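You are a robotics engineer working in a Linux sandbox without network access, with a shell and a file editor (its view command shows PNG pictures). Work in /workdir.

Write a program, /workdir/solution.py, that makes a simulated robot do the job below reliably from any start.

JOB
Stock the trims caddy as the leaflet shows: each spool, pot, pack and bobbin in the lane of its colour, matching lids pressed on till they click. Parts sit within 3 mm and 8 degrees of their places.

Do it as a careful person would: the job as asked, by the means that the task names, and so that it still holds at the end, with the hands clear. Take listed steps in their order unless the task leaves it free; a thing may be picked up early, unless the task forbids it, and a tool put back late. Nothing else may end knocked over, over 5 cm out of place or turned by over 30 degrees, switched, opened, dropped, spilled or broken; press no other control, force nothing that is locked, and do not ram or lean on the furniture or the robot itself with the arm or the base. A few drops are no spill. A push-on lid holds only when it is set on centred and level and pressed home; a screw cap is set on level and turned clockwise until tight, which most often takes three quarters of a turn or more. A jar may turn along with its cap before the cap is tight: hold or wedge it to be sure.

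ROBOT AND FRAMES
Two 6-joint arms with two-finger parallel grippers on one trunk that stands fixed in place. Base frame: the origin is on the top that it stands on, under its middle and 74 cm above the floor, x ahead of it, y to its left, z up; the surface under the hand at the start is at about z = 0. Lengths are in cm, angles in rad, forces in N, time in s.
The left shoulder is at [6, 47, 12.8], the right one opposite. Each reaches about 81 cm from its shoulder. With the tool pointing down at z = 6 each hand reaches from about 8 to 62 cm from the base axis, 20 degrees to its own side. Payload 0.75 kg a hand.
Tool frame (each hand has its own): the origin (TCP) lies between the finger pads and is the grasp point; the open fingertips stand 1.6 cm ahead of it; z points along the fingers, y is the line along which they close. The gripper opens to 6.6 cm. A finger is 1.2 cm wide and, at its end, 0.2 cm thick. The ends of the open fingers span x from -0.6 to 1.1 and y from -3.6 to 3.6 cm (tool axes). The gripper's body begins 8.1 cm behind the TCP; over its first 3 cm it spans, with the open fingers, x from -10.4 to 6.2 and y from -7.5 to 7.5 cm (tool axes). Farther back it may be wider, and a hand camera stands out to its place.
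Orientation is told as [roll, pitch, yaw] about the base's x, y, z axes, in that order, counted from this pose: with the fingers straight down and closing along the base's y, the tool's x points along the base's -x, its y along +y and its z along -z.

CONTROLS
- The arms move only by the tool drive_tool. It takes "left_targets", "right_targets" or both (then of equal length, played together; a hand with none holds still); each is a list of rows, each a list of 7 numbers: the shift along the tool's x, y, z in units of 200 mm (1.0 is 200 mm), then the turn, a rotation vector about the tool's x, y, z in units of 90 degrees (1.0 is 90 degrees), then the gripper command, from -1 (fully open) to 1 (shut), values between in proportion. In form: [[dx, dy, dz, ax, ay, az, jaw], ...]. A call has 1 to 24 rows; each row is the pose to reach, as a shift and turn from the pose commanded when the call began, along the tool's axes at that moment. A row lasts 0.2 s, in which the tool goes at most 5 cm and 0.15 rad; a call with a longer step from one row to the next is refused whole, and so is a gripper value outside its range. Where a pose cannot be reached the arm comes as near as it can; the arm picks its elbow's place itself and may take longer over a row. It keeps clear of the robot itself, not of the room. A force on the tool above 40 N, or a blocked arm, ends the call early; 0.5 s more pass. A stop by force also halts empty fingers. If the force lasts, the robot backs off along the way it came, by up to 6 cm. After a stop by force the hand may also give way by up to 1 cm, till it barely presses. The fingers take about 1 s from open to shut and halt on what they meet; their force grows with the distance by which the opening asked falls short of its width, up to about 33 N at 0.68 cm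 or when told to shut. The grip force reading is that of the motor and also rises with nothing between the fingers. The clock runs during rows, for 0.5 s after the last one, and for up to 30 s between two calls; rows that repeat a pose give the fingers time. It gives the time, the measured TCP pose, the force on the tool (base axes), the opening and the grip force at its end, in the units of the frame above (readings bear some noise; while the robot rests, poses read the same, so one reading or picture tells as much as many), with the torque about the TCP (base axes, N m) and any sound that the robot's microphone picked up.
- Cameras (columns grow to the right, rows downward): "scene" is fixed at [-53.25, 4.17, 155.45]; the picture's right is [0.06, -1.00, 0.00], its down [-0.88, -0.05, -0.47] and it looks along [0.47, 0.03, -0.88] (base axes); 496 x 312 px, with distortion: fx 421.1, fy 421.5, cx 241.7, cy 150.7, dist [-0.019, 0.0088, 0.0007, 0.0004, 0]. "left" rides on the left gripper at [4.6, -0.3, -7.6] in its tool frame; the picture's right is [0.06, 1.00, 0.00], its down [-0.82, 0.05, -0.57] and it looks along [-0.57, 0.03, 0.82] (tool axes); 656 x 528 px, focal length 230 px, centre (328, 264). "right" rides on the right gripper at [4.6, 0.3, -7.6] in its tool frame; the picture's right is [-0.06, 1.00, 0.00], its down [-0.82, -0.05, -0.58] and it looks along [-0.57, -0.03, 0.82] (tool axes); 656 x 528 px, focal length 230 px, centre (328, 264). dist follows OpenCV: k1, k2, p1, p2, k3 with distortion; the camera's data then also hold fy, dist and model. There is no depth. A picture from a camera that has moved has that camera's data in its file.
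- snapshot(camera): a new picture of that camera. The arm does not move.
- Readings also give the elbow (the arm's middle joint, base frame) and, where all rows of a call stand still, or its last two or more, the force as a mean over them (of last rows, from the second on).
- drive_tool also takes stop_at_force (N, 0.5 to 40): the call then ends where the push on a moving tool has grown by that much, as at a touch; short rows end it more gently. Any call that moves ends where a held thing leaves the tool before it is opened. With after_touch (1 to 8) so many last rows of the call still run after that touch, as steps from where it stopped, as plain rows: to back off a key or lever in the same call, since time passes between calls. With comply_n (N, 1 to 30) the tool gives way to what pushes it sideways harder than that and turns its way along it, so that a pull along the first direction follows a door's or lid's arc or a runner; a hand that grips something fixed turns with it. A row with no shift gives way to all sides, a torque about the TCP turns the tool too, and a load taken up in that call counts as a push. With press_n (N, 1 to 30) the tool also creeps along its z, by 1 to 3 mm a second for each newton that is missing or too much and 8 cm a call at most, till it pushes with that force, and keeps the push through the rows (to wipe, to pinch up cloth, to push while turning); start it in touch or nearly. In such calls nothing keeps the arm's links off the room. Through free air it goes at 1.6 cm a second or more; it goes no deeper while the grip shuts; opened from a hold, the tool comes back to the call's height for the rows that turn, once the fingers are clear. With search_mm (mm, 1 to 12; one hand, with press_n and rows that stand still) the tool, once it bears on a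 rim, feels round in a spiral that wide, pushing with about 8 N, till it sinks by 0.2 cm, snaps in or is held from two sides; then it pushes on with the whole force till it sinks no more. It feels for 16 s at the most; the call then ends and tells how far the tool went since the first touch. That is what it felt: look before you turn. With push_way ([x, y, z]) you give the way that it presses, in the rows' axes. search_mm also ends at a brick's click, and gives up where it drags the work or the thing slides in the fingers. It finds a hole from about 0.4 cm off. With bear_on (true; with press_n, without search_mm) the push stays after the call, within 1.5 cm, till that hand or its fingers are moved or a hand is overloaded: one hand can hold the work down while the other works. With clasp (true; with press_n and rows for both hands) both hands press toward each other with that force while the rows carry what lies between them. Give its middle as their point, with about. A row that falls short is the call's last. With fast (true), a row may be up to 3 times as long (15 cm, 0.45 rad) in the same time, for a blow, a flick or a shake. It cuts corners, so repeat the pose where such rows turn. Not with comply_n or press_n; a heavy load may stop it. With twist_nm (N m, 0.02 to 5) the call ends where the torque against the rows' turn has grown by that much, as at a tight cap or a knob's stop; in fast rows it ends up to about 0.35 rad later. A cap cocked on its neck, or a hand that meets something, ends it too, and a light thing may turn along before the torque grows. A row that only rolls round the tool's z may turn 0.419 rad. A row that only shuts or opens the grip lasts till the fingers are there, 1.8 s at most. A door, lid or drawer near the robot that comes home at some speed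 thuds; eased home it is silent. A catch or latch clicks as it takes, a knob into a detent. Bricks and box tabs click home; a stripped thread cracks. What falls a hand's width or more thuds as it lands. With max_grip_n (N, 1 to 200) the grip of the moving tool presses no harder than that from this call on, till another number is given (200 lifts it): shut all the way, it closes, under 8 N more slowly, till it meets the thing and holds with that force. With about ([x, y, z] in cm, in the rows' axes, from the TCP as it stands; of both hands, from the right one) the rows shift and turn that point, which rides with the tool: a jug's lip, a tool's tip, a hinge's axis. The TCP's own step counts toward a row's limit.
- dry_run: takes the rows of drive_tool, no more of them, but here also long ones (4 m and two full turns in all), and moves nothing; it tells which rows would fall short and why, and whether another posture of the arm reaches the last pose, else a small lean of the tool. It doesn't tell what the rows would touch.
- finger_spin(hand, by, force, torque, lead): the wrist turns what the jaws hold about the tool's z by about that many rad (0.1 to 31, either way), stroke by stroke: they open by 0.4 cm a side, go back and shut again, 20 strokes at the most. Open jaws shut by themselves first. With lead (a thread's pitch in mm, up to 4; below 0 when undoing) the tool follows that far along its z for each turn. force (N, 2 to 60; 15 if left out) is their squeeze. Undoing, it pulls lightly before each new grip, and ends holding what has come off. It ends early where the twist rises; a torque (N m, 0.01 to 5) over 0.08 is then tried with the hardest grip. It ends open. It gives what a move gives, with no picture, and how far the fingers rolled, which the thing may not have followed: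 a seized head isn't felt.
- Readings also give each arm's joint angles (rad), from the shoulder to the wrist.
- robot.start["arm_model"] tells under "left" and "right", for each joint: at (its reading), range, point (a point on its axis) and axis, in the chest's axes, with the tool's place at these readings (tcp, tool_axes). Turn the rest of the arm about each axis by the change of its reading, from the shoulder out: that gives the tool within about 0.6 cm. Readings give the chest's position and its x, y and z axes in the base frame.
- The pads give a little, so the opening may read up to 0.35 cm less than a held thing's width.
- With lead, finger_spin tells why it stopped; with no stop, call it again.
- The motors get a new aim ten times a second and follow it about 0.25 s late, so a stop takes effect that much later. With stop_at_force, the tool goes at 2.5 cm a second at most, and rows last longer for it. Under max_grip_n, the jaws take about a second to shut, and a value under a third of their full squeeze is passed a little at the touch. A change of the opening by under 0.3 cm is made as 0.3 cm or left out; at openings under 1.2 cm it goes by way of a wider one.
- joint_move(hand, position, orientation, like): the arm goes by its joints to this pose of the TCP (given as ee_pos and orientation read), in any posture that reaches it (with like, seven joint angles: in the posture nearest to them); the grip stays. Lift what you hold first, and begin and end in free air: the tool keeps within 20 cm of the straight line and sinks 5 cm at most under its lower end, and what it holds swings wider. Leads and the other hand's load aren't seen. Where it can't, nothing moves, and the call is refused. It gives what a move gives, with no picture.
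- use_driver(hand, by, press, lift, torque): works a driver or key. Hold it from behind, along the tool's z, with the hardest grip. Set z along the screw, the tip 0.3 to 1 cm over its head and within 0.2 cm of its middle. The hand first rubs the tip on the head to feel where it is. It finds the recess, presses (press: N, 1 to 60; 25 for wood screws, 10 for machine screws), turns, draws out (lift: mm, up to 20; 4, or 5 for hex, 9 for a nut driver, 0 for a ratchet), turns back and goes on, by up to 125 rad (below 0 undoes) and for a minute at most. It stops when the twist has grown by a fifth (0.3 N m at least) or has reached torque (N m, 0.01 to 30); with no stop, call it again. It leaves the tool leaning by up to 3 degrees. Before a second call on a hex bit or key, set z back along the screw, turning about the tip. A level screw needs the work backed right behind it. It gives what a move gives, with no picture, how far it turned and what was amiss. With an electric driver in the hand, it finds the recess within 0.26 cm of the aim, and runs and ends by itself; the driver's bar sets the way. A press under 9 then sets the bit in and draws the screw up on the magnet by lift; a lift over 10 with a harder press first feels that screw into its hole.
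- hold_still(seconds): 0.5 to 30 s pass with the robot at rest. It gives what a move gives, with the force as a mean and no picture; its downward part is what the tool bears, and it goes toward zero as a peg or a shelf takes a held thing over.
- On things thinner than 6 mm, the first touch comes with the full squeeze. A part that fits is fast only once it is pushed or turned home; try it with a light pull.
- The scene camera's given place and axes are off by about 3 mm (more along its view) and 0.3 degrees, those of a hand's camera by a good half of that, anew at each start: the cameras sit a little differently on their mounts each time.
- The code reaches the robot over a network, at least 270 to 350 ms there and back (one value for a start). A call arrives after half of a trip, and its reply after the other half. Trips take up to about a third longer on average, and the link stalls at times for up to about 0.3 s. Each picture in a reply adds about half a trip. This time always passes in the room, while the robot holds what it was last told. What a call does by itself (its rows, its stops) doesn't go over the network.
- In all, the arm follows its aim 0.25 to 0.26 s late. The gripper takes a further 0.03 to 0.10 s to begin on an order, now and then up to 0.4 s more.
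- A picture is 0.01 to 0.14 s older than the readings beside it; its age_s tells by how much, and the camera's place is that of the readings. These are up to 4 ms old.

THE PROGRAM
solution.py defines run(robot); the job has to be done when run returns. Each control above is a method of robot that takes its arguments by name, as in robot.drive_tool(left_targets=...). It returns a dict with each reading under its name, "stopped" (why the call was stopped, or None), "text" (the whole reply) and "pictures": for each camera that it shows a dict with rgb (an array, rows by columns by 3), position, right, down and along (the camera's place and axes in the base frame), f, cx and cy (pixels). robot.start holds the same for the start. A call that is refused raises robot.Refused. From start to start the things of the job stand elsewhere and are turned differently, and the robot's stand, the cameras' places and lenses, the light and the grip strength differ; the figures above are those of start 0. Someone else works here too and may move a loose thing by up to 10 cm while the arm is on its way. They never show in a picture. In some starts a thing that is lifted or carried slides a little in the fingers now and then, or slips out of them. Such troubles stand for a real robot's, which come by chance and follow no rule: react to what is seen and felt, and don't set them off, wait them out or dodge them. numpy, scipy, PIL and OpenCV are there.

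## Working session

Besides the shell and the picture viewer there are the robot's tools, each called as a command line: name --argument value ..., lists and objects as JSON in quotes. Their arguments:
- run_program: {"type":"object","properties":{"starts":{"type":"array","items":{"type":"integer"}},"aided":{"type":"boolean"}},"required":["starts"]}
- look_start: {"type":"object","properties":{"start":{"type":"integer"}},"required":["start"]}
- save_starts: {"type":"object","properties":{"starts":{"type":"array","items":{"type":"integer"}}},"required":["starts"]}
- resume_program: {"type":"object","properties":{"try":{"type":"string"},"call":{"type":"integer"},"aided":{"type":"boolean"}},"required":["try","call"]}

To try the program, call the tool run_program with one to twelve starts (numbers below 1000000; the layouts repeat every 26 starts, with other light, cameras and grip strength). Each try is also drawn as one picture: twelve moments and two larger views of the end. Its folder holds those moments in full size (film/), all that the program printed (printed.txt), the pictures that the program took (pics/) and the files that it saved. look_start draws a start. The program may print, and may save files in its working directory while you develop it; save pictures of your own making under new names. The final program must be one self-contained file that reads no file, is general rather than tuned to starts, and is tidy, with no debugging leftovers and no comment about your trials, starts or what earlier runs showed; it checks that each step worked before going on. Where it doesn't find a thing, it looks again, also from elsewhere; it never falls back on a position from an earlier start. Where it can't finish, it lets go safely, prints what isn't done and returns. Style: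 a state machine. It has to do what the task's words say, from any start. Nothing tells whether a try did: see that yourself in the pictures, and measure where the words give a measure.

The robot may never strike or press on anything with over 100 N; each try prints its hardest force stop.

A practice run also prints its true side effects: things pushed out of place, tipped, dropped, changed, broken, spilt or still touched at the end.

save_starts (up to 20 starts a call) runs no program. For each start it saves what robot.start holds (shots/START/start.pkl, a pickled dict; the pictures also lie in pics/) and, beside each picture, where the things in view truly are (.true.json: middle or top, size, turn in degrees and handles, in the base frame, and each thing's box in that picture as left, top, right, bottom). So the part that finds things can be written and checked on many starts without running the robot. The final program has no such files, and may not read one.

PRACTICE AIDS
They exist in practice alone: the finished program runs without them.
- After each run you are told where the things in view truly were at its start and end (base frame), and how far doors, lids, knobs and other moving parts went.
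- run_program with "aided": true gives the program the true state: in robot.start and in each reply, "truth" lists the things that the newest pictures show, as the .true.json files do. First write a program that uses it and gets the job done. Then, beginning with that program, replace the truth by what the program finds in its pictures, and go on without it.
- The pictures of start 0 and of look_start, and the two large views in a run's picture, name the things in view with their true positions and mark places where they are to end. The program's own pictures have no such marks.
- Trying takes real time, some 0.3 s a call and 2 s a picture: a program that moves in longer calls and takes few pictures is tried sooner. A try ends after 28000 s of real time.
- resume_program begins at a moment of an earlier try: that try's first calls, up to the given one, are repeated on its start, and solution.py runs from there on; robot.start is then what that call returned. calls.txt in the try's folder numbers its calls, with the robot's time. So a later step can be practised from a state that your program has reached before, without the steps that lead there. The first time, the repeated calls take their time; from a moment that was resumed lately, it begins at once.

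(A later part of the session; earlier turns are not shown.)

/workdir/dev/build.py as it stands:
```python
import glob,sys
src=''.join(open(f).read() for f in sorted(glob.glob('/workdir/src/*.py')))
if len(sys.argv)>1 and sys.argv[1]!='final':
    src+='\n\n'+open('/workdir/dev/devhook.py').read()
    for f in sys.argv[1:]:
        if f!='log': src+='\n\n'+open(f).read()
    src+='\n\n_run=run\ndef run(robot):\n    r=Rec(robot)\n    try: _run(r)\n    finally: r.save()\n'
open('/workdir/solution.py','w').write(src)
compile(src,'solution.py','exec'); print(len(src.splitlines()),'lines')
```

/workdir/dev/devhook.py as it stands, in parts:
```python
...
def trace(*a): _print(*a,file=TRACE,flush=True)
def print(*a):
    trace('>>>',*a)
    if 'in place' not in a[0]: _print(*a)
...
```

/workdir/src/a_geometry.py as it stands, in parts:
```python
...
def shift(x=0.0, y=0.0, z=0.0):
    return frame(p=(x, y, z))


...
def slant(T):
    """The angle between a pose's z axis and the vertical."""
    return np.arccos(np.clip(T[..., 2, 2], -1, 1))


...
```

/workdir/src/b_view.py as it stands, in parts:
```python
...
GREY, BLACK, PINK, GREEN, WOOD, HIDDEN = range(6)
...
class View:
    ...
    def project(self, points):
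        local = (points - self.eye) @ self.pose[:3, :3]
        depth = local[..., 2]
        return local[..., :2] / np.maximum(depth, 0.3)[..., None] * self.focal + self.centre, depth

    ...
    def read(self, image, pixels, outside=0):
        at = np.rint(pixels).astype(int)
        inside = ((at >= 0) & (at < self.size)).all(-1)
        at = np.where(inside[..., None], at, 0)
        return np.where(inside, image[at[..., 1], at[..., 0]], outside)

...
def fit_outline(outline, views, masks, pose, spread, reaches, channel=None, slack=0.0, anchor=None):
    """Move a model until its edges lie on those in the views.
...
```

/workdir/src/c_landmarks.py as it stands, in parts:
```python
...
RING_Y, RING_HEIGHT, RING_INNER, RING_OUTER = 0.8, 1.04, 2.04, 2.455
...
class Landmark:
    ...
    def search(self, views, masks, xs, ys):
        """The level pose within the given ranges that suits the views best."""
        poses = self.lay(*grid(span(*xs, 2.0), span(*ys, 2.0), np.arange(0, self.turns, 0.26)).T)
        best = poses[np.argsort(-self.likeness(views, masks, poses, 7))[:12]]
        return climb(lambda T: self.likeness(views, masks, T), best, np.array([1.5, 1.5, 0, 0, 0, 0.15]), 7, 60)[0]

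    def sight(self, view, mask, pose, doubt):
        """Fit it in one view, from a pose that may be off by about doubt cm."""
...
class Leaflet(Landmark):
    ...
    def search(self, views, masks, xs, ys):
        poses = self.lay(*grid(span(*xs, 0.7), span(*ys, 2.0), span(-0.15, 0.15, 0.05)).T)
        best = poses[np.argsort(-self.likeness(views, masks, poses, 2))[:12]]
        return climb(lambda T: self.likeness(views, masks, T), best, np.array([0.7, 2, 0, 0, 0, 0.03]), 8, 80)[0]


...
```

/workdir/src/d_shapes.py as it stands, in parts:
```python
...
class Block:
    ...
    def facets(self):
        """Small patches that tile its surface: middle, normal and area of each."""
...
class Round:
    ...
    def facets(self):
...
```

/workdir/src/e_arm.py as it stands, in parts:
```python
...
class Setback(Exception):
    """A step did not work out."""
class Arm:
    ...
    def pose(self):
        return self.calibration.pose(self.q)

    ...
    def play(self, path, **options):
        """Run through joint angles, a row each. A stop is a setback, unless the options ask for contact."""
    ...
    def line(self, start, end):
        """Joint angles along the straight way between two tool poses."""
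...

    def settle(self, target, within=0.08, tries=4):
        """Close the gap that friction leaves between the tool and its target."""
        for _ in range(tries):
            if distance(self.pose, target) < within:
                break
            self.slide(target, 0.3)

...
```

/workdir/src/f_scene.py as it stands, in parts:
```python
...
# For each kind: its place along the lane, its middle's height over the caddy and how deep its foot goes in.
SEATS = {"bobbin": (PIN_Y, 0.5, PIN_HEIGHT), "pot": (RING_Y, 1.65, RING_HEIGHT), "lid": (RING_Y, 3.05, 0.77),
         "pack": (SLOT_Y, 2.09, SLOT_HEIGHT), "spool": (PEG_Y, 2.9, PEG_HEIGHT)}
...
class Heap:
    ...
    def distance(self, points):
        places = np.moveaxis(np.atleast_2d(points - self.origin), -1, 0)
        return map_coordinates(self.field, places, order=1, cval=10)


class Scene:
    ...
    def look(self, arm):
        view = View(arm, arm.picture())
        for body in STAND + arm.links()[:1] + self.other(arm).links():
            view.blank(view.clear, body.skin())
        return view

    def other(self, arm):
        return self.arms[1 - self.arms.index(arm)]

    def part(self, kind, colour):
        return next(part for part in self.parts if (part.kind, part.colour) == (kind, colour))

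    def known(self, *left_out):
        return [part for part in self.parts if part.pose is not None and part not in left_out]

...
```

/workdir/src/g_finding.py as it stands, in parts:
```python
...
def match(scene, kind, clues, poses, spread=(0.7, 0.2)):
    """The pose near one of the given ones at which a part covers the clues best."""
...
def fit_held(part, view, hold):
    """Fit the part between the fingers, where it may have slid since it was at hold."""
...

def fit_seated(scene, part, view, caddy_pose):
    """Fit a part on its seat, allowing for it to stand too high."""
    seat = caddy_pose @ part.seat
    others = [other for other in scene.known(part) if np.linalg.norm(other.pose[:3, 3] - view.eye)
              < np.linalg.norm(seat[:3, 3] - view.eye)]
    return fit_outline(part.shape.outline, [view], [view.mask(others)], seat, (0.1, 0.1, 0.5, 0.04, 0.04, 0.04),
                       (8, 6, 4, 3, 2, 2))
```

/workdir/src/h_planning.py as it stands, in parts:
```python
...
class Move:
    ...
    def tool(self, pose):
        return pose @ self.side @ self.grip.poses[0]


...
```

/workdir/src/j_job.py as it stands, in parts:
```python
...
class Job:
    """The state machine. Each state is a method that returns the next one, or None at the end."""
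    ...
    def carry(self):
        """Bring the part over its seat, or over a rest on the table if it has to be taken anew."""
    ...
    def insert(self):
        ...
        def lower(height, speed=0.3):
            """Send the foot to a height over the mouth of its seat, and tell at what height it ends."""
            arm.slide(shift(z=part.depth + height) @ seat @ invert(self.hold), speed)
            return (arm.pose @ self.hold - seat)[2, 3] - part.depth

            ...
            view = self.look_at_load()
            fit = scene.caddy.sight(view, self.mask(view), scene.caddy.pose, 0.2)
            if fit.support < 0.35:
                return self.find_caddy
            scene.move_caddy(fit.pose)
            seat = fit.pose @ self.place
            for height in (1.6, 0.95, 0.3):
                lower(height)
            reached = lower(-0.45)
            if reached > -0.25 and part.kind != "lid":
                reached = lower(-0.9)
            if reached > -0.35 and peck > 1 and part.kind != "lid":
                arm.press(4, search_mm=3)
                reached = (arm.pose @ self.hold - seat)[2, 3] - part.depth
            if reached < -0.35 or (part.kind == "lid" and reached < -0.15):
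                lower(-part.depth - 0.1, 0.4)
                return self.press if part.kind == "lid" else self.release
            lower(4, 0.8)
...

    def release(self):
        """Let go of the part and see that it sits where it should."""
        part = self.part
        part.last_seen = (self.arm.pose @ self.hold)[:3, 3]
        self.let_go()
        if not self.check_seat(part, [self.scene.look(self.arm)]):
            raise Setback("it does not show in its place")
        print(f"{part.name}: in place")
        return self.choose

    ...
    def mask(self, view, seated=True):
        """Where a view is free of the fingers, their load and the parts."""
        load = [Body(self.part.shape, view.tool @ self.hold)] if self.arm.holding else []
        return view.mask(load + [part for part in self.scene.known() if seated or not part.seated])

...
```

```bash
cd /workdir; python - <<'E'
s=open('src/g_finding.py').read()
a=s.index('def fit_seated')
s=s[:a]+'''def fit_seated(scene, part, view, caddy_pose):
    """Fit a part on its seat, allowing for it to stand too high. Where its colour is missing there is no support."""
    seat = caddy_pose @ part.seat
    masks = [view.mask([other for other in scene.known(part) if distance(other.pose, view.pose) < distance(seat, view.pose)])]
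    hidden_below = part.depth * (part.kind in ("pot", "pack")) - part.seat[2, 3] - 0.01

    def outline(eye):
        points, tangents = part.shape.outline(eye)
        return points[points[:, 2] > hidden_below], tangents[points[:, 2] > hidden_below]

    down = fit_outline(outline, [view], masks, seat, (0.07, 0.07, 0.1, 0.02, 0.02, 0.02), (4, 3, 2, 2))
    high = fit_outline(outline, [view], masks, seat @ shift(z=0.5), (0.1, 0.1, 0.5, 0.1, 0.1, 0.04), (8, 6, 4, 3, 2, 2))
    fit = high if high.support > down.support + 0.1 else down
    inside = 0.9 * part.shape.facets[:, :3]
    pixels = view.project(carry(seat, inside[inside[:, 2] > hidden_below + 0.7]))[0]
    kinds = view.read(view.kinds, pixels[view.read(masks[0], pixels) > 0])
    if len(kinds) < 0.4 * len(pixels) or np.mean(kinds == WOOD) > 0.12:
        fit.support = 0.0
    return fit
'''
open('src/g_finding.py','w').write(s)
s=open('src/f_scene.py').read()
s=s.replace('"lid": (RING_Y, 3.05, 0.77)','"lid": (RING_Y, 3.1, 0.72)')
open('src/f_scene.py','w').write(s)
E
python dev/t_seat.py 014_start2 014_start13
```

```text
('bobbin', False) 7
    [ 0.09 -0.03 -0.11  0.    0.03  0.    0.96]
    [0.15 0.09 0.06 0.61 0.16 0.   1.  ]
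    [0.31 0.55 0.37 3.7  7.89 0.   1.  ]
    pass 0.0 wood 
('bobbin', True) 76
    [ 0.15 -0.46 -0.44 -0.77  0.03  0.    0.88]
    [ 0.68 -0.1   0.02 -0.32  0.18  0.    0.96]
    [0.81 0.49 0.5  0.16 7.3  0.   1.  ]
    pass 0.95 wood [0. 0.]
('lid', False) 10
    [ 0.   -0.52 -0.42 -0.36  0.08  0.    0.66]
    [ 0.34 -0.07  0.05  0.14  0.18  0.    0.89]
    [0.44 0.46 0.69 0.79 0.56 0.08 0.99]
    pass 0.0 wood 
('lid', True) 80
    [ 0.   -0.72 -1.09 -0.56  0.03  0.    0.85]
    [ 0.57 -0.29 -0.24  0.05  0.38  0.    1.  ]
    [0.73 0.21 0.66 0.93 1.83 0.   1.  ]
    pass 0.81 wood [0.   0.01]
('pack', False) 65
    [ 0.   -1.66 -1.14 -6.05  0.17  0.    0.15]
    [ 0.    0.04 -0.06  0.08  0.75  0.33  0.56]
    [0.49 1.22 1.89 9.74 7.92 0.49 1.  ]
    pass 0.0 wood 
('pack', True) 38
    [ 0.   -0.7  -0.42 -0.97  0.22  0.    0.76]
    [ 0.79  0.3   0.09 -0.44  0.56  0.    1.  ]
    [0.88 0.79 0.75 1.66 1.18 0.   1.  ]
    pass 0.92 wood [0. 0.]
('pot', False) 17
    [ 0.   -0.54 -0.49 -0.33  0.07  0.03  0.1 ]
    [ 0.   -0.11  0.05  0.05  0.24  0.3   0.69]
    [0.   0.14 0.4  2.63 5.25 0.54 0.97]
    pass 0.0 wood 
('pot', True) 26
    [ 0.   -0.82 -1.02 -1.11  0.08  0.    0.66]
    [ 0.51 -0.04 -0.04 -0.35  0.56  0.    0.97]
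    [ 0.75  0.54  0.55 12.07  6.21  0.05  1.  ]
    pass 0.5 wood [0. 0.]
('spool', False) 77
    [ 0.   -0.29 -0.37 -0.49  0.01  0.    0.14]
    [ 0.04  0.01  0.01 -0.02  0.14  0.05  0.67]
    [0.18 0.26 0.44 1.65 2.18 0.15 1.  ]
    pass 0.0 wood 
('spool', True) 35
    [ 0.39 -0.46 -0.72 -1.55  0.09  0.    0.93]
    [ 0.77 -0.07 -0.21 -0.4   0.36  0.    1.  ]
    [0.88 0.62 0.28 0.07 1.41 0.03 1.  ]
    pass 0.97 wood [0.   0.05]
```

```bash
cd /workdir; python - <<'E'
s=open('src/e_arm.py').read()
s=s.replace("def settle(self, target, within=0.08, tries=4):","def settle(self, target, within=0.18, tries=2):")
open('src/e_arm.py','w').write(s)
s=open('src/j_job.py').read()
old=s[s.index("            reached = lower(-0.45)\n"):s.index("    def release(self):")]
new='''            entered = -0.15 if part.kind == "lid" else -0.3
            reached = lower(-0.5)
            if reached > entered and arm.force[2] < 7:
                reached = lower(-0.9)
            if reached > entered and peck > (part.kind == "lid"):
                arm.press(4, search_mm=3)
                reached = (arm.pose @ self.hold - seat)[2, 3] - part.depth
            if reached < entered:
                lower(-part.depth - 0.1, 0.4)
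                return self.press if part.kind == "lid" else self.release
            lower(3, 0.8)
        raise Setback("it does not go in")

    def press(self):
        arm = self.arm
        for force in (18, 30, 30):
            if not arm.snapped:
                arm.press(force)
        if not arm.snapped:
            arm.play(arm.line(arm.pose, shift(z=-2.5) @ arm.pose), stop_at_force=40)
        if not arm.snapped:
            raise Setback("it did not click")
        return self.release

'''
s=s.replace(old,new)
open('src/j_job.py','w').write(s)
E
cat > dev/x5.py <<'E'
_rel=Job.release
def _release(self):
    v=self.scene.look(self.arm); h=fit_held(self.part,v,self.hold); c=self.scene.caddy.sight(v,self.mask(v),self.scene.caddy.pose,.2)
    d=(h.pose-c.pose@self.part.seat)[:3,3]
    trace('   BIAS',self.part.kind,self.arm.side,'tool mm',(v.tool[:3,:3].T@(d*(1,1,0))*10).round(1),'z %.1f'%(d[2]*10),'tilt %.1f'%np.degrees(slant(h.pose)))
    return _rel(self)
Job.release=_release
E
python dev/build.py log dev/x5.py; free -m
```

```text
2006 lines
               total        used        free      shared  buff/cache   available
Mem:            3984         336        3519          13         352        3648
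Swap:              0           0           0
```

run_program --starts '[26,27,29,33,35,37,41,43]' --aided true

```text
start 26: the program ran to its end; ended at 1084 s after 586 calls; force stops 1, the hardest at 44 N; side effects: none; picture: runs/017_start26/film.png
truly, at the start (base frame, cm): trims caddy middle [25.2, 10.7, 2.9], turned -3.0 degrees; black trims spool middle [42.2, 37.6, 3.7], turned 85.0 degrees; black ring pot middle [41.6, -27.8, 2.5], turned 97.0 degrees; black hook tape pack middle [18.3, 29.8, 2.9], turned 25.0 degrees; black plastic bobbin middle [6.4, -22.8, 0.5], turned -129.0 degrees; pink trims spool middle [32.6, 29.6, 3.7], turned 175.0 degrees; pink ring pot middle [39.2, -8.0, 2.1], turned -69.0 degrees; pink hook tape pack middle [23.7, 49.9, 2.9], turned 160.0 degrees; pink plastic bobbin middle [45.0, -18.8, 0.9], turned 78.0 degrees; white trims spool middle [34.9, 48.8, 3.7], turned 110.0 degrees; white ring pot middle [38.9, -20.2, 2.5], turned 88.0 degrees; white hook tape pack middle [18.8, 40.7, 2.9], turned -140.0 degrees; white plastic bobbin middle [20.1, -28.7, 1.3], turned 114.0 degrees; black pot lid middle [30.5, -20.0, 1.3], turned 88.0 degrees; pink pot lid middle [26.9, -27.8, 1.3], turned 102.0 degrees; white pot lid middle [30.7, -12.8, 1.3], turned 88.0 degrees
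truly, at the end (base frame, cm): trims caddy middle [24.3, 9.0, 2.9], turned -9.0 degrees; black trims spool middle [17.4, 17.8, 4.7], turned 31.0 degrees; black ring pot middle [16.5, 11.2, 3.5], turned 147.0 degrees; black hook tape pack middle [15.4, 5.9, 3.9], turned -9.0 degrees; black plastic bobbin middle [14.9, 2.1, 2.3], turned -138.0 degrees; pink trims spool middle [25.5, 16.4, 4.7], turned 152.0 degrees; pink ring pot middle [24.4, 9.8, 3.5], turned -89.0 degrees; pink hook tape pack middle [23.5, 4.4, 3.9], turned 171.0 degrees; pink plastic bobbin middle [23.0, 0.7, 2.3], turned 147.0 degrees; white trims spool middle [33.6, 15.1, 4.7], turned 53.0 degrees; white ring pot middle [32.6, 8.4, 3.5], turned 100.0 degrees; white hook tape pack middle [31.7, 3.1, 3.9], turned 171.0 degrees; white plastic bobbin middle [31.1, -0.6, 2.3], turned -29.0 degrees; black pot lid middle [16.5, 11.2, 4.9], turned 125.0 degrees; pink pot lid middle [24.4, 9.8, 4.9], turned 66.0 degrees; white pot lid middle [32.6, 8.4, 4.9], turned 129.0 degrees
white lid: it does not show in its place
black spool: needs a closer look
black spool: needs a closer look
black spool: needs a closer look
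The caddy is stocked.

start 27: the program ran to its end; ended at 1328 s after 720 calls; force stops 0; side effects: none; picture: runs/017_start27/film.png
truly, at the start (base frame, cm): trims caddy middle [27.6, 5.3, 2.9], turned -167.0 degrees; black trims spool middle [37.6, 21.9, 2.9], turned 151.0 degrees; black ring pot middle [48.1, -34.9, 2.2], turned -179.0 degrees; black hook tape pack middle [37.1, 43.7, 2.9], turned -131.0 degrees; black plastic bobbin middle [27.0, -20.2, 1.3], turned -66.0 degrees; pink trims spool middle [44.7, 33.7, 3.7], turned -101.0 degrees; pink ring pot middle [43.0, -11.0, 2.2], turned 95.0 degrees; pink hook tape pack middle [31.7, 31.5, 2.9], turned -103.0 degrees; pink plastic bobbin middle [30.3, -15.4, 1.3], turned -46.0 degrees; white trims spool middle [17.3, 20.9, 1.7], turned -14.0 degrees; white ring pot middle [42.8, -26.4, 2.5], turned 68.0 degrees; white hook tape pack middle [28.4, 40.1, 2.9], turned -145.0 degrees; white plastic bobbin middle [11.5, -25.0, 0.5], turned -86.0 degrees; black pot lid middle [23.9, -14.1, 1.3], turned 34.0 degrees; pink pot lid middle [33.6, -30.5, 1.3], turned 104.0 degrees; white pot lid middle [41.3, -18.2, 1.3], turned 151.0 degrees
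truly, at the end (base frame, cm): trims caddy middle [27.6, 5.1, 2.9], turned -167.0 degrees; black trims spool middle [37.2, -0.4, 4.7], turned 135.0 degrees; black ring pot middle [35.7, 6.2, 3.5], turned -77.0 degrees; black hook tape pack middle [34.5, 11.4, 3.9], turned -167.0 degrees; black plastic bobbin middle [33.6, 15.1, 2.3], turned 21.0 degrees; pink trims spool middle [29.3, -2.1, 4.7], turned -117.0 degrees; pink ring pot middle [27.8, 4.2, 3.5], turned 93.0 degrees; pink hook tape pack middle [26.8, 8.4, 4.0], turned -168.0 degrees; pink plastic bobbin middle [25.7, 13.3, 2.3], turned 31.0 degrees; white trims spool middle [21.2, -4.0, 4.7], turned -129.0 degrees; white ring pot middle [19.8, 2.5, 3.5], turned 109.0 degrees; white hook tape pack middle [18.5, 7.8, 3.9], turned -167.0 degrees; white plastic bobbin middle [17.7, 11.4, 2.3], turned -128.0 degrees; black pot lid middle [35.7, 6.2, 4.9], turned 61.0 degrees; pink pot lid middle [27.8, 4.2, 5.1], turned 138.0 degrees; white pot lid middle [19.8, 2.5, 4.9], turned -166.0 degrees
white pot: it is not where it was
pink lid: stopped in row 15 (right hand): the held thing left the tool
pink bobbin: needs a closer look
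white bobbin: needs a closer look
pink bobbin: needs a closer look
white bobbin: needs a closer look
pink bobbin: needs a closer look
white bobbin: needs a closer look
The caddy is stocked.

start 29: the program ran to its end; ended at 1275 s after 672 calls; force stops 0; side effects: none; picture: runs/017_start29/film.png
truly, at the start (base frame, cm): trims caddy middle [32.2, -1.8, 2.9], turned -91.0 degrees; black trims spool middle [47.7, 34.6, 3.7], turned -171.0 degrees; black ring pot middle [45.1, -37.6, 2.5], turned -155.0 degrees; black hook tape pack middle [33.9, 43.4, 0.8], turned -178.0 degrees; black plastic bobbin middle [21.2, -27.2, 1.0], turned 57.0 degrees; pink trims spool middle [24.1, 15.5, 2.9], turned -101.0 degrees; pink ring pot middle [44.0, -20.8, 2.5], turned 90.0 degrees; pink hook tape pack middle [32.2, 25.2, 2.9], turned 161.0 degrees; pink plastic bobbin middle [21.6, -21.4, 1.2], turned -175.0 degrees; white trims spool middle [40.4, 15.3, 1.7], turned 159.0 degrees; white ring pot middle [28.4, -18.8, 2.5], turned 41.0 degrees; white hook tape pack middle [24.4, 35.4, 2.9], turned 176.0 degrees; white plastic bobbin middle [22.0, -41.0, 0.5], turned -165.0 degrees; black pot lid middle [43.3, -30.8, 1.3], turned -148.0 degrees; pink pot lid middle [33.1, -27.7, 1.3], turned 175.0 degrees; white pot lid middle [35.5, -20.8, 1.3], turned 90.0 degrees
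truly, at the end (base frame, cm): trims caddy middle [32.1, -1.9, 2.9], turned -91.0 degrees; black trims spool middle [39.7, 6.2, 4.7], turned 160.0 degrees; black ring pot middle [33.0, 6.4, 3.5], turned -111.0 degrees; black hook tape pack middle [26.1, 6.5, 4.0], turned -88.0 degrees; black plastic bobbin middle [23.8, 6.4, 2.3], turned -109.0 degrees; pink trims spool middle [39.6, -2.0, 4.7], turned -86.0 degrees; pink ring pot middle [33.0, -1.8, 3.5], turned 122.0 degrees; pink hook tape pack middle [27.4, -1.8, 3.9], turned 90.0 degrees; pink plastic bobbin middle [23.7, -1.8, 2.3], turned 14.0 degrees; white trims spool middle [39.5, -10.2, 4.7], turned 122.0 degrees; white ring pot middle [32.9, -10.0, 3.5], turned 41.0 degrees; white hook tape pack middle [27.4, -10.1, 3.9], turned -91.0 degrees; white plastic bobbin middle [23.6, -9.9, 2.3], turned 163.0 degrees; black pot lid middle [33.0, 6.4, 4.9], turned -117.0 degrees; pink pot lid middle [33.0, -1.8, 4.9], turned -170.0 degrees; white pot lid middle [32.9, -10.0, 4.9], turned 102.0 degrees
pink pack: it does not show in its place
black pack: needs a closer look
black pack: needs a closer look
Not done: black pack

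start 33: the program ran to its end; ended at 1477 s after 789 calls; force stops 0; side effects: none; picture: runs/017_start33/film.png
truly, at the start (base frame, cm): trims caddy middle [34.7, 9.4, 2.9], turned -91.0 degrees; black trims spool middle [41.2, 45.5, 3.7], turned -115.0 degrees; black ring pot middle [48.4, -24.7, 2.5], turned 82.0 degrees; black hook tape pack middle [43.7, 26.1, 2.1], turned -1.0 degrees; black plastic bobbin middle [24.8, -29.7, 1.0], turned -77.0 degrees; pink trims spool middle [36.9, 26.1, 2.9], turned -53.0 degrees; pink ring pot middle [44.5, -7.9, 2.5], turned 27.0 degrees; pink hook tape pack middle [27.3, 35.7, 2.9], turned -9.0 degrees; pink plastic bobbin middle [26.9, -7.7, 1.3], turned -75.0 degrees; white trims spool middle [53.8, 44.9, 1.7], turned -93.0 degrees; white ring pot middle [37.4, -25.5, 2.5], turned 110.0 degrees; white hook tape pack middle [27.0, 48.2, 2.9], turned 67.0 degrees; white plastic bobbin middle [12.3, -18.7, 0.5], turned -60.0 degrees; black pot lid middle [34.4, -18.6, 1.3], turned 10.0 degrees; pink pot lid middle [21.6, -15.7, 1.2], turned -80.0 degrees; white pot lid middle [37.3, -8.3, 1.3], turned -91.0 degrees
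truly, at the end (base frame, cm): trims caddy middle [34.7, 9.5, 2.9], turned -91.0 degrees; black trims spool middle [42.4, 17.5, 4.7], turned -144.0 degrees; black ring pot middle [35.8, 17.6, 3.5], turned 144.0 degrees; black hook tape pack middle [30.4, 17.8, 3.9], turned -91.0 degrees; black plastic bobbin middle [26.5, 17.8, 2.3], turned -125.0 degrees; pink trims spool middle [42.3, 9.2, 4.7], turned -68.0 degrees; pink ring pot middle [35.6, 9.5, 3.5], turned 42.0 degrees; pink hook tape pack middle [30.2, 9.6, 3.9], turned -91.0 degrees; pink plastic bobbin middle [26.4, 9.6, 2.3], turned 72.0 degrees; white trims spool middle [42.1, 1.1, 4.7], turned -150.0 degrees; white ring pot middle [35.4, 1.3, 3.5], turned 123.0 degrees; white hook tape pack middle [30.1, 1.4, 4.6], turned 89.0 degrees; white plastic bobbin middle [26.2, 1.4, 2.3], turned 135.0 degrees; black pot lid middle [35.8, 17.6, 4.9], turned 87.0 degrees; pink pot lid middle [35.6, 9.5, 4.9], turned 175.0 degrees; white pot lid middle [35.4, 1.3, 4.9], turned -92.0 degrees
black lid: it does not show in its place
black pack: it does not show in its place
The caddy is stocked.

start 35: the program ran to its end; ended at 1064 s after 599 calls; force stops 1, the hardest at 42 N; side effects: shorts is still touched; picture: runs/017_start35/film.png
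truly, at the start (base frame, cm): trims caddy middle [33.2, 0.1, 2.9], turned -92.0 degrees; black trims spool middle [53.4, 27.6, 1.7], turned -93.0 degrees; black ring pot middle [50.7, -35.0, 2.2], turned 156.0 degrees; black hook tape pack middle [35.7, 31.2, 2.9], turned -72.0 degrees; pink trims spool middle [31.5, 14.5, 2.8], turned -174.0 degrees; pink ring pot middle [42.6, -17.4, 2.5], turned 173.0 degrees; pink hook tape pack middle [24.8, 28.4, 2.9], turned 174.0 degrees; white trims spool middle [25.3, 21.4, 3.7], turned -48.0 degrees; white ring pot middle [47.0, -25.2, 2.5], turned -18.0 degrees; white hook tape pack middle [33.6, 43.5, 1.4], turned 143.0 degrees; black pot lid middle [36.3, -28.0, 1.3], turned 89.0 degrees; pink pot lid middle [36.1, -35.2, 1.3], turned 89.0 degrees; white pot lid middle [36.4, -20.8, 1.3], turned 89.0 degrees; pot board middle [36.3, -28.0, 0.4], turned -91.0 degrees; spool board middle [35.5, 29.5, 0.4], turned -90.0 degrees; trims caddy leaflet middle [61.5, -0.5, 13.3], turned -90.0 degrees
truly, at the end (base frame, cm): trims caddy middle [33.3, 0.1, 2.9], turned -91.0 degrees; black trims spool middle [41.0, 8.2, 4.7], turned -56.0 degrees; black ring pot middle [34.3, 8.3, 3.5], turned -157.0 degrees; black hook tape pack middle [28.9, 8.5, 3.9], turned -91.0 degrees; pink trims spool middle [40.8, -0.1, 4.7], turned 106.0 degrees; pink ring pot middle [34.1, 0.1, 3.5], turned -172.0 degrees; pink hook tape pack middle [28.7, 0.2, 3.9], turned 89.0 degrees; pink plastic bobbin middle [24.8, 0.3, 2.3], turned 110.0 degrees; white trims spool middle [40.6, -8.2, 4.7], turned -19.0 degrees; white ring pot middle [33.9, -8.0, 3.5], turned 19.0 degrees; white hook tape pack middle [28.4, -8.0, 3.9], turned -91.0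 degrees; white plastic bobbin middle [24.6, -7.8, 2.3], turned 126.0 degrees; black pot lid middle [34.3, 8.3, 4.9], turned 90.0 degrees; pink pot lid middle [34.1, 0.1, 4.9], turned 119.0 degrees; white pot lid middle [33.9, -8.0, 4.9], turned 104.0 degrees; pink sleep shorts middle [33.2, 55.2, 2.7], its own corners (two of the hem, then the upper outer ends) [[37.8, 60.6, 0.1], [26.9, 58.8, 0.1], [25.2, 60.5, 2.7], [38.0, 65.0, 0.7]], the middle of its top edge [24.0, 56.1, 3.8], 21% lying open
white pot: the fingers did not close on it
black pack: it does not show in its place
The caddy is stocked.

start 37: the program ran to its end; ended at 1062 s after 562 calls; force stops 0; side effects: none; picture: runs/017_start37/film.png
truly, at the start (base frame, cm): trims caddy middle [32.0, -0.5, 2.9], turned -90.0 degrees; black trims spool middle [38.6, 31.0, 3.7], turned -157.0 degrees; black ring pot middle [29.8, -17.9, 2.5], turned 162.0 degrees; black hook tape pack middle [43.3, 17.1, 2.6], turned 70.0 degrees; black plastic bobbin middle [22.9, -38.3, 1.3], turned 87.0 degrees; pink trims spool middle [24.6, 14.8, 2.6], turned 10.0 degrees; pink ring pot middle [44.0, -20.8, 2.5], turned 90.0 degrees; pink hook tape pack middle [26.3, 28.8, 2.9], turned 161.0 degrees; pink plastic bobbin middle [21.3, -22.5, 1.0], turned 55.0 degrees; white trims spool middle [36.0, 23.0, 3.7], turned 9.0 degrees; white ring pot middle [44.0, -28.0, 2.5], turned 90.0 degrees; white hook tape pack middle [27.9, 39.6, 2.9], turned 7.0 degrees; white plastic bobbin middle [24.2, -29.2, 1.3], turned 35.0 degrees; black pot lid middle [32.4, -27.2, 1.3], turned -11.0 degrees; pink pot lid middle [35.5, -35.2, 1.3], turned 90.0 degrees; white pot lid middle [37.3, -17.9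, 1.3], turned -115.0 degrees
truly, at the end (base frame, cm): trims caddy middle [32.0, -0.5, 2.9], turned -90.0 degrees; black trims spool middle [39.5, 7.6, 4.7], turned -172.0 degrees; black ring pot middle [32.8, 7.8, 3.5], turned -166.0 degrees; black hook tape pack middle [27.4, 7.6, 3.9], turned 90.0 degrees; black plastic bobbin middle [23.6, 7.7, 2.3], turned -140.0 degrees; pink trims spool middle [39.5, -0.5, 4.7], turned -142.0 degrees; pink ring pot middle [32.9, -0.4, 3.5], turned 135.0 degrees; pink hook tape pack middle [27.4, -0.6, 3.9], turned 89.0 degrees; pink plastic bobbin middle [23.6, -0.5, 2.3], turned -116.0 degrees; white trims spool middle [39.5, -8.8, 4.7], turned 8.0 degrees; white ring pot middle [32.9, -8.6, 3.5], turned 121.0 degrees; white hook tape pack middle [27.4, -8.7, 3.9], turned -90.0 degrees; white plastic bobbin middle [23.6, -8.8, 2.3], turned 7.0 degrees; black pot lid middle [32.8, 7.8, 4.9], turned 49.0 degrees; pink pot lid middle [32.9, -0.4, 4.9], turned 133.0 degrees; white pot lid middle [32.9, -8.6, 4.9], turned -98.0 degrees
pink pot: it is not where it was
pink lid: it does not show in its place
The caddy is stocked.

start 41: the program ran to its end; ended at 954 s after 530 calls; force stops 1, the hardest at 40 N; side effects: none; picture: runs/017_start41/film.png
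truly, at the start (base frame, cm): trims caddy middle [31.8, -0.3, 2.9], turned -87.0 degrees; black trims spool middle [36.7, 27.2, 3.7], turned 38.0 degrees; black ring pot middle [37.7, -39.5, 2.5], turned 104.0 degrees; black hook tape pack middle [34.8, 16.0, 2.1], turned 158.0 degrees; black plastic bobbin middle [21.0, -37.9, 1.3], turned 116.0 degrees; pink trims spool middle [46.9, 27.3, 3.7], turned -146.0 degrees; pink ring pot middle [43.2, -22.3, 2.5], turned 83.0 degrees; pink hook tape pack middle [29.3, 44.0, 1.0], turned -21.0 degrees; pink plastic bobbin middle [29.5, -18.2, 1.3], turned -114.0 degrees; white trims spool middle [38.5, 37.7, 3.7], turned -125.0 degrees; white ring pot middle [20.4, -17.4, 2.1], turned -87.0 degrees; white hook tape pack middle [27.6, 32.0, 2.9], turned 23.0 degrees; white plastic bobbin middle [25.7, -32.1, 1.3], turned -105.0 degrees; black pot lid middle [47.4, -36.7, 1.1], turned 161.0 degrees; pink pot lid middle [33.6, -27.1, 1.3], turned -81.0 degrees; white pot lid middle [36.6, -20.9, 1.3], turned 159.0 degrees
truly, at the end (base frame, cm): trims caddy middle [31.8, -0.3, 2.9], turned -87.0 degrees; black trims spool middle [38.9, 8.2, 4.7], turned 29.0 degrees; black hook tape pack middle [26.8, 7.7, 3.9], turned 93.0 degrees; black plastic bobbin middle [23.0, 7.5, 2.3], turned 110.0 degrees; pink trims spool middle [39.3, 0.1, 4.7], turned 172.0 degrees; pink ring pot middle [32.6, -0.2, 3.5], turned 117.0 degrees; pink hook tape pack middle [27.3, -0.6, 3.9], turned -87.0 degrees; pink plastic bobbin middle [23.4, -0.7, 2.3], turned -141.0 degrees; white trims spool middle [39.7, -8.1, 4.7], turned 162.0 degrees; white ring pot middle [33.1, -8.4, 3.5], turned -138.0 degrees; white hook tape pack middle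 [27.6, -8.7, 3.9], turned -87.0 degrees; white plastic bobbin middle [23.9, -8.9, 2.3], turned -118.0 degrees; black pot lid middle [32.2, 7.9, 4.9], turned -122.0 degrees; pink pot lid middle [32.6, -0.2, 4.9], turned -34.0 degrees; white pot lid middle [33.1, -8.4, 4.9], turned 163.0 degrees; pink sleep shorts middle [33.9, 55.9, 3.1], its own corners (two of the hem, then the upper outer ends) [[37.9, 60.9, 0.1], [26.9, 58.9, 0.1], [25.2, 61.1, 2.6], [38.3, 65.2, 0.4]], the middle of its top edge [25.3, 56.7, 4.5], 20% lying open
black lid: stopped in row 1 (right hand): the force on the tool passed its limit at 40 N (the readings are from after the stop)
The caddy is stocked.

start 43: the program ran to its end; ended at 1011 s after 536 calls; force stops 0; side effects: none; picture: runs/017_start43/film.png
truly, at the start (base frame, cm): trims caddy middle [29.2, 1.8, 2.9], turned 149.0 degrees; black trims spool middle [53.3, 28.1, 1.7], turned -93.0 degrees; black ring pot middle [50.4, -28.2, 2.1], turned -175.0 degrees; black hook tape pack middle [44.4, 44.9, 0.8], turned 21.0 degrees; black plastic bobbin middle [22.2, -31.2, 1.3], turned 6.0 degrees; pink trims spool middle [26.8, 20.8, 3.7], turned 177.0 degrees; pink ring pot middle [44.0, -20.8, 2.5], turned 90.0 degrees; pink hook tape pack middle [30.7, 43.4, 0.8], turned 8.0 degrees; pink plastic bobbin middle [48.6, -19.1, 1.3], turned 98.0 degrees; white trims spool middle [40.6, 27.7, 3.7], turned 180.0 degrees; white ring pot middle [45.3, -40.4, 2.1], turned 116.0 degrees; white hook tape pack middle [24.7, 42.0, 2.6], turned 91.0 degrees; white plastic bobbin middle [24.7, -37.8, 1.3], turned -31.0 degrees; black pot lid middle [27.9, -20.3, 1.3], turned -116.0 degrees; pink pot lid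 middle [33.4, -35.4, 1.3], turned 63.0 degrees; white pot lid middle [34.9, -17.8, 1.3], turned -108.0 degrees
truly, at the end (base frame, cm): trims caddy middle [29.2, 1.8, 2.9], turned 149.0 degrees; black trims spool middle [32.4, -8.9, 4.7], turned 133.0 degrees; black ring pot middle [35.9, -3.1, 3.5], turned -120.0 degrees; black hook tape pack middle [38.6, 1.5, 3.9], turned 149.0 degrees; black plastic bobbin middle [40.6, 4.8, 2.3], turned 61.0 degrees; pink trims spool middle [25.3, -4.7, 4.7], turned 71.0 degrees; pink ring pot middle [28.9, 1.2, 3.5], turned 119.0 degrees; pink hook tape pack middle [31.6, 5.8, 3.9], turned -31.0 degrees; pink plastic bobbin middle [33.6, 9.0, 2.3], turned 140.0 degrees; white trims spool middle [18.3, -0.4, 4.7], turned 135.0 degrees; white ring pot middle [21.8, 5.4, 3.5], turned -160.0 degrees; white hook tape pack middle [24.5, 9.9, 3.9], turned -31.0 degrees; black pot lid middle [35.9, -3.1, 4.9], turned -106.0 degrees; pink pot lid middle [28.9, 1.2, 4.9], turned 107.0 degrees; white pot lid middle [21.8, 5.4, 4.9], turned -81.0 degrees; pink sleep shorts middle [33.9, 56.0, 3.2], its own corners (two of the hem, then the upper outer ends) [[37.9, 60.8, 0.1], [26.9, 58.9, 0.1], [25.2, 61.1, 2.6], [38.2, 65.1, 0.5]], the middle of its top edge [25.4, 56.8, 4.5], 20% lying open
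The caddy is stocked.
```

```bash
cd /workdir; ls runs | tail -8; df -h /workdir | tail -1; du -sh runs
```

```text
017_start26
017_start27
017_start29
017_start33
017_start35
017_start37
017_start41
017_start43
/dev/vda        252G  3.6G   78G   5% /
2.1G	runs
```

```bash
cd /workdir; ls runs/017_start27 | head; cat > dev/tr.sh <<'E'
#!/bin/bash
# tr.sh run from to : part of a trace between two patterns
awk "/$2/{f=1} f&&/$3/&&!/$2/{exit} f" /workdir/runs/$1/trace.txt | cut -c1-${4:-140}
E
chmod +x dev/tr.sh; cat runs/017*/trace.txt | grep BIAS | sed 's/[][]/ /g' | awk '{k=$2" "$3; n[k]++; x[k]+=$6; y[k]+=$7; xx[k]+=$6*$6; yy[k]+=$7*$7; z[k]+=$10} END{for(k in n) printf "%s n=%d x %.2f (%.2f) y %.2f (%.2f) z %.1f\n",k,n[k],x[k]/n[k],sqrt(xx[k]/n[k]),y[k]/n[k],sqrt(yy[k]/n[k]),z[k]/n[k]}' | sort
cat > dev/pecks.py <<'E'
import sys,re,collections,glob
for f in sorted(sum([glob.glob('/workdir/runs/%s*/trace.txt'%a) for a in sys.argv[1:]],[])):
    part=None; R=collections.OrderedDict(); state=None
    for l in open(f):
        m=re.match(r'\[\d+ \d+s\] (\w+) (\w+ \w+)?',l)
        if m:
            state=m[1]
            if state=='approach': part=m[2]; R.setdefault(part,''); R[part]+='a'
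            if state in('set_down','recover','seek','find_caddy') and part: R[part]+=state[0].upper() if state!='set_down' else 'D'
        if state=='insert' and 'held #' in l: R[part]+='.'
        if 'press 4' in l: R[part]+='s'
        if re.search(r'press (18|30)',l): R[part]+='p'
    print(f.split('/')[-2],' '.join('%s:%s'%(k[0]+k.split()[1][:2],v[1:]) for k,v in R.items()))
E
python dev/pecks.py 017; dev/tr.sh 017_start27 "approach pink lid" "approach white lid"
```

```text
calls.txt
film
film.png
log.pkl
pics
printed.txt
solution.py
trace.txt
bobbin right n=24 x -1.03 (1.31) y -0.04 (0.44) z 0.9
lid left n=1 x -1.50 (1.50) y 0.10 (0.10) z -0.1
lid right n=22 x -2.77 (4.25) y 0.06 (0.21) z -0.5
pack left n=24 x -1.13 (2.71) y 0.03 (0.85) z 1.5
pot left n=1 x 0.00 (0.00) y -0.20 (0.20) z 0.9
pot right n=23 x -0.27 (0.80) y -0.03 (0.43) z -0.2
spool left n=22 x -0.45 (0.66) y -0.17 (0.46) z 0.7
spool right n=2 x 0.15 (0.16) y -0.25 (0.25) z 0.1
017_start26 bbo:.. pbo:.. wbo:... bpo:.. ppo:.. wpo:DaDaDa.. bli:...pp pli:.ppp wli:.pppRS bpa:.. ppa:.. wpa:.. bsp:.. psp:.. wsp:..SSS
017_start27 bbo:Da.. pbo:..s. wbo:..s. bpo:.. ppo:.. wpo:RSa.. bli:.p pli:RS wli:.pp bpa:.. ppa:.. wpa:.. bsp:.. psp:..SSS wsp:Da..SS
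017_start29 bbo:.. pbo:..s. wbo:... bpo:.. ppo:.. wpo:.. bli:.pp pli:.p wli:.pp bpa:Da.. ppa:..RS wpa:.. bsp:.. psp:.. wsp:..SSSSS
017_start33 bbo:DaDa.. pbo:.. wbo:..s. bpo:DaDaDaDaDaDa.. ppo:Da.. wpo:.. bli:DaDaDaDaDaDa.pRS pli:..pp wli:...p bpa:..RS ppa:.. wpa:.. bsp:... psp:.. wsp:Da..
017_start35 bbo:.. pbo:.. wbo:.. bpo:.. ppo:.. wpo:RSSa.. bli:.pp pli:.ppp wli:.p bpa:..RS ppa:... wpa:Da..s. bsp:Da.. psp:Da.. wsp:..
017_start37 bbo:.. pbo:.. wbo:.. bpo:.. ppo:RSSa.. wpo:.. bli:.p pli:.ppRS wli:.pp bpa:..s. ppa:.. wpa:.. bsp:... psp:.. wsp:Da..
017_start41 bbo:.. pbo:.. wbo:... bpo:.. ppo:.. wpo:.. bli:.ppRS pli:Da...pp wli:.pp bpa:.. ppa:Da.. wpa:.. bsp:.. psp:.. wsp:...
017_start43 bbo:.. pbo:.. wbo:.. bpo:.. ppo:.. wpo:.. bli:.pp pli:..pp wli:.pp bpa:Da.. ppa:Da... wpa:.. bsp:Da.. psp:.. wsp:..
[372 712s] approach pink lid true at [33.6, -30.5, 1.3]|0
   plan right cost 0.3 lean 0 grip [0.29 0.   1.4 ] 0 rest None
   Caddy #375 0.46/3 [-0.   0.1 -0.  -0.   0.   0. ]
   track #375 0.75/148 [-0.8  0.3  1.   0.1  0.2  0.1]
   track #377 0.75/299 [ 0.4 -0.7  1.4 -0.   0.4  0.1]
[377 720s] grasp  
      slide #379 z 2.80 [ 0.4 -0.4  0.3] [0.6 0.5 2.7] gap 5.55
   held #383 0.69/101 [ 0.4 -0.1  0.8 -0.3  0.3  0. ] true at [33.5, -30.5, 7.0]|0
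[383 729s] carry  
   #384 drive_tool stopped in row 15 (right hand): the held thing left the tool; the commanded pose is now the measured one None
>>> pink lid: stopped in row 15 (right hand): the held thing left the tool
[384 734s] recover  
[385 736s] choose  true seat [0.1 0.1 0.2]|0
[385 736s] seek pink lid true seat [0.1 0.1 0.2]|0
   Caddy #388 0.77/434 [-0.1  0.5 -0.2  0.1  0.1 -0. ]
   Caddy #390 0.79/473 [ 0.9 -0.8 -0.6 -0.  -0.2  0.2]
   Caddy #392 0.75/467 [-1.4 -0.1 -0.4  0.   0.1 -0.2]
   Caddy #394 0.79/484 [ 0.1  0.1 -0.1  0.2  0.1 -0.1]
   Caddy #388 0.76/434 [ 0.4  0.8 -0.2  0.1  0.1  0. ]
   seated? pink lid #388 0.69/153 [ 0.1  0.3  0.6 -0.6 -0.1  0. ] true seat [0.1 0.1 0.2]|0
   Caddy #388 0.76/433 [ 0.4  0.8 -0.2  0.1  0.1  0. ]
   seated? white spool #388 0.00/0 [0. 0. 0. 0. 0. 0.] true at [17.3, 20.9, 1.7]|90
   Caddy #390 0.79/471 [ 1.3  0.  -0.5 -0.  -0.2  0.2]
   seated? white spool #390 0.00/0 [0. 0. 0. 0. 0. 0.] true at [17.3, 20.9, 1.7]|90
   Caddy #392 0.76/460 [-0.1 -0.1 -0.4  0.1  0.1  0.1]
   seated? white spool #392 0.00/0 [0. 0. 0. 0. 0. 0.] true at [17.3, 20.9, 1.7]|90
   Caddy #394 0.80/477 [-0.   0.  -0.1  0.2  0.1  0. ]
   seated? white spool #394 0.03/135 [ 0.  -0.2  0.   0.2  0.  -0. ] true at [17.3, 20.9, 1.7]|90
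[394 752s] choose  true seat [0.1 0.1 0.2]|0
```

```bash
cd /workdir; grep -E "approach|plan|found" runs/017_start33/trace.txt | cut -c1-140 | head -62; grep -A1 "approach white pot" runs/017_start26/trace.txt
```

```text
   found black pack 0.81 [43.67 26.63  1.89] 0 true at [43.7, 26.1, 2.1]|0
   found black spool 0.89 [40.97 46.    3.62] 0 true at [41.2, 45.5, 3.7]|0
   found black lid 0.85 [ 34.66 -18.22   1.25] 2 true at [34.4, -18.6, 1.3]|0
   found black pot 0.73 [ 48.85 -24.2    2.33] 1 true at [48.4, -24.7, 2.5]|0
   found black bobbin 0.87 [ 25.04 -29.43   0.93] 25 true at [24.8, -29.7, 1.0]|26
   found pink spool 0.85 [36.82 26.5   2.85] 0 true at [36.9, 26.1, 2.9]|0
   found pink pot 0.75 [44.77 -7.42  2.29] 1 true at [44.5, -7.9, 2.5]|0
   found pink lid 0.70 [ 21.84 -15.45   1.1 ] 22 true at [21.6, -15.7, 1.2]|21
   found pink pack 0.83 [27.11 36.08  2.74] 1 true at [27.3, 35.7, 2.9]|0
   found pink bobbin 0.85 [27.09 -7.39  1.23] 1 true at [26.9, -7.7, 1.3]|0
   found white lid 0.78 [37.5  -7.9   1.29] 0 true at [37.3, -8.3, 1.3]|0
   found white pot 0.73 [ 37.74 -25.12   2.32] 1 true at [37.4, -25.5, 2.5]|0
   found white spool 0.78 [53.55 45.48  1.65] 89 true at [53.8, 44.9, 1.7]|90
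   found white pack 0.71 [26.71 48.59  2.85] 1 true at [27.0, 48.2, 2.9]|0
   found white bobbin 0.54 [ 12.65 -18.42   0.87] 21 true at [12.3, -18.7, 0.5]|0
[65 138s] approach black bobbin true at [24.8, -29.7, 1.0]|26
   plan right cost 1.9 lean 15 grip [0.51 0.   1.33] 10 rest (array([14., -6.,  0.]), 0)
[83 188s] approach black bobbin true at [14.0, -6.1, 0.5]|0
   plan right cost 2.5 lean 10 grip [0.06 0.   1.43] 10 rest (array([14., 14.,  0.]), 0)
[100 219s] approach black bobbin true at [13.9, 13.8, 0.5]|0
   plan right cost 12.3 lean 30 grip [-0.4   0.    1.37] 30 rest None
[125 262s] approach pink bobbin true at [26.9, -7.7, 1.3]|0
   plan right cost 4.4 lean 10 grip [0.51 0.   1.33] 10 rest None
[149 306s] approach white bobbin true at [12.3, -18.7, 0.5]|0
   plan right cost 1.7 lean 21 grip [0.29 0.   1.4 ] 0 rest None
[187 384s] approach black pot true at [48.4, -24.7, 2.5]|0
   plan right cost 0.0 lean 0 grip [0.29 0.   1.7 ] 0 rest (array([16., -6.,  2.]), 0)
[205 419s] approach black pot true at [15.8, -6.3, 1.7]|0
   plan right cost 0.2 lean 20 grip [-0.17  0.    1.72] 20 rest (array([14., 16.,  2.]), 0)
[222 450s] approach black pot true at [13.9, 15.7, 1.7]|0
   plan right cost 0.3 lean 20 grip [-0.17  0.    1.72] 20 rest (array([ 30., -12.,   2.]), 0)
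[239 481s] approach black pot true at [29.8, -12.4, 2.5]|0
   plan right cost 0.0 lean 0 grip [0.29 0.   1.7 ] 0 rest (array([14.,  6.,  2.]), 0)
[257 514s] approach black pot true at [14.0, 5.8, 1.7]|0
   plan right cost 0.0 lean 0 grip [0.29 0.   1.7 ] 0 rest (array([ 30., -12.,   2.]), 0)
[274 545s] approach black pot true at [29.8, -12.3, 2.5]|0
   plan right cost 0.0 lean 0 grip [0.29 0.   1.7 ] 0 rest (array([16., -6.,  2.]), 0)
[291 575s] approach pink pot true at [44.5, -7.9, 2.5]|0
   plan right cost 1.1 lean 20 grip [-0.17  0.    1.72] 20 rest None
[308 605s] approach pink pot true at [43.8, -16.5, 2.5]|0
   plan right cost 1.2 lean 20 grip [-0.17  0.    1.72] 20 rest None
[332 645s] approach white pot true at [37.4, -25.5, 2.5]|0
   plan right cost 0.3 lean 10 grip [0.06 0.   1.73] 10 rest None
[356 688s] approach black pot true at [15.8, -6.2, 1.7]|0
   plan left cost 0.1 lean 0 grip [0.29 0.   1.7 ] 0 rest None
[381 736s] approach black lid true at [34.4, -18.6, 1.3]|0
   plan right cost 1.3 lean 0 grip [0.29 0.   1.4 ] 0 rest (array([16., -6.,  1.]), 0)
[399 772s] approach black lid true at [15.8, -6.1, 0.5]|0
   plan right cost 2.4 lean 10 grip [0.06 0.   1.43] 10 rest (array([14., 14.,  1.]), 0)
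[416 804s] approach black lid true at [14.0, 13.7, 0.5]|0
   plan right cost 1.8 lean 10 grip [0.06 0.   1.43] 10 rest (array([ 30., -12.,   1.]), 0)
[434 837s] approach black lid true at [29.8, -12.3, 1.3]|0
   plan right cost 1.3 lean 0 grip [0.29 0.   1.4 ] 0 rest (array([14.,  6.,  1.]), 0)
[451 868s] approach black lid true at [14.0, 5.8, 0.5]|0
   plan right cost 1.3 lean 0 grip [0.29 0.   1.4 ] 0 rest (array([ 30., -12.,   1.]), 0)
[468 899s] approach black lid true at [29.7, -12.3, 1.3]|0
   plan right cost 1.3 lean 0 grip [0.29 0.   1.4 ] 0 rest (array([14.,  6.,  1.]), 0)
[487 933s] approach pink lid true at [21.6, -15.7, 1.2]|21
   plan right cost 1.1 lean 6 grip [-0.17  0.    1.42] 20 rest None
[521 995s] approach white lid true at [37.3, -8.3, 1.3]|0
   plan right cost 0.2 lean 10 grip [0.06 0.   1.43] 10 rest None
[562 1066s] approach black lid true at [13.9, 5.8, 0.5]|0
[203 404s] approach white pot true at [38.9, -20.3, 2.5]|0
   plan right cost 1.3 lean 20 grip [-0.17  0.    1.72] 20 rest None
--
[222 440s] approach white pot true at [41.6, -4.1, 1.7]|0
   plan right cost 1.2 lean 20 grip [-0.17  0.    1.72] 20 rest None
--
[239 469s] approach white pot true at [39.6, -14.2, 2.5]|0
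   plan right cost 1.3 lean 20 grip [-0.17  0.    1.72] 20 rest None
--
[256 497s] approach white pot true at [41.6, -4.0, 1.7]|0
   plan right cost 1.2 lean 20 grip [-0.17  0.    1.72] 20 rest None
```

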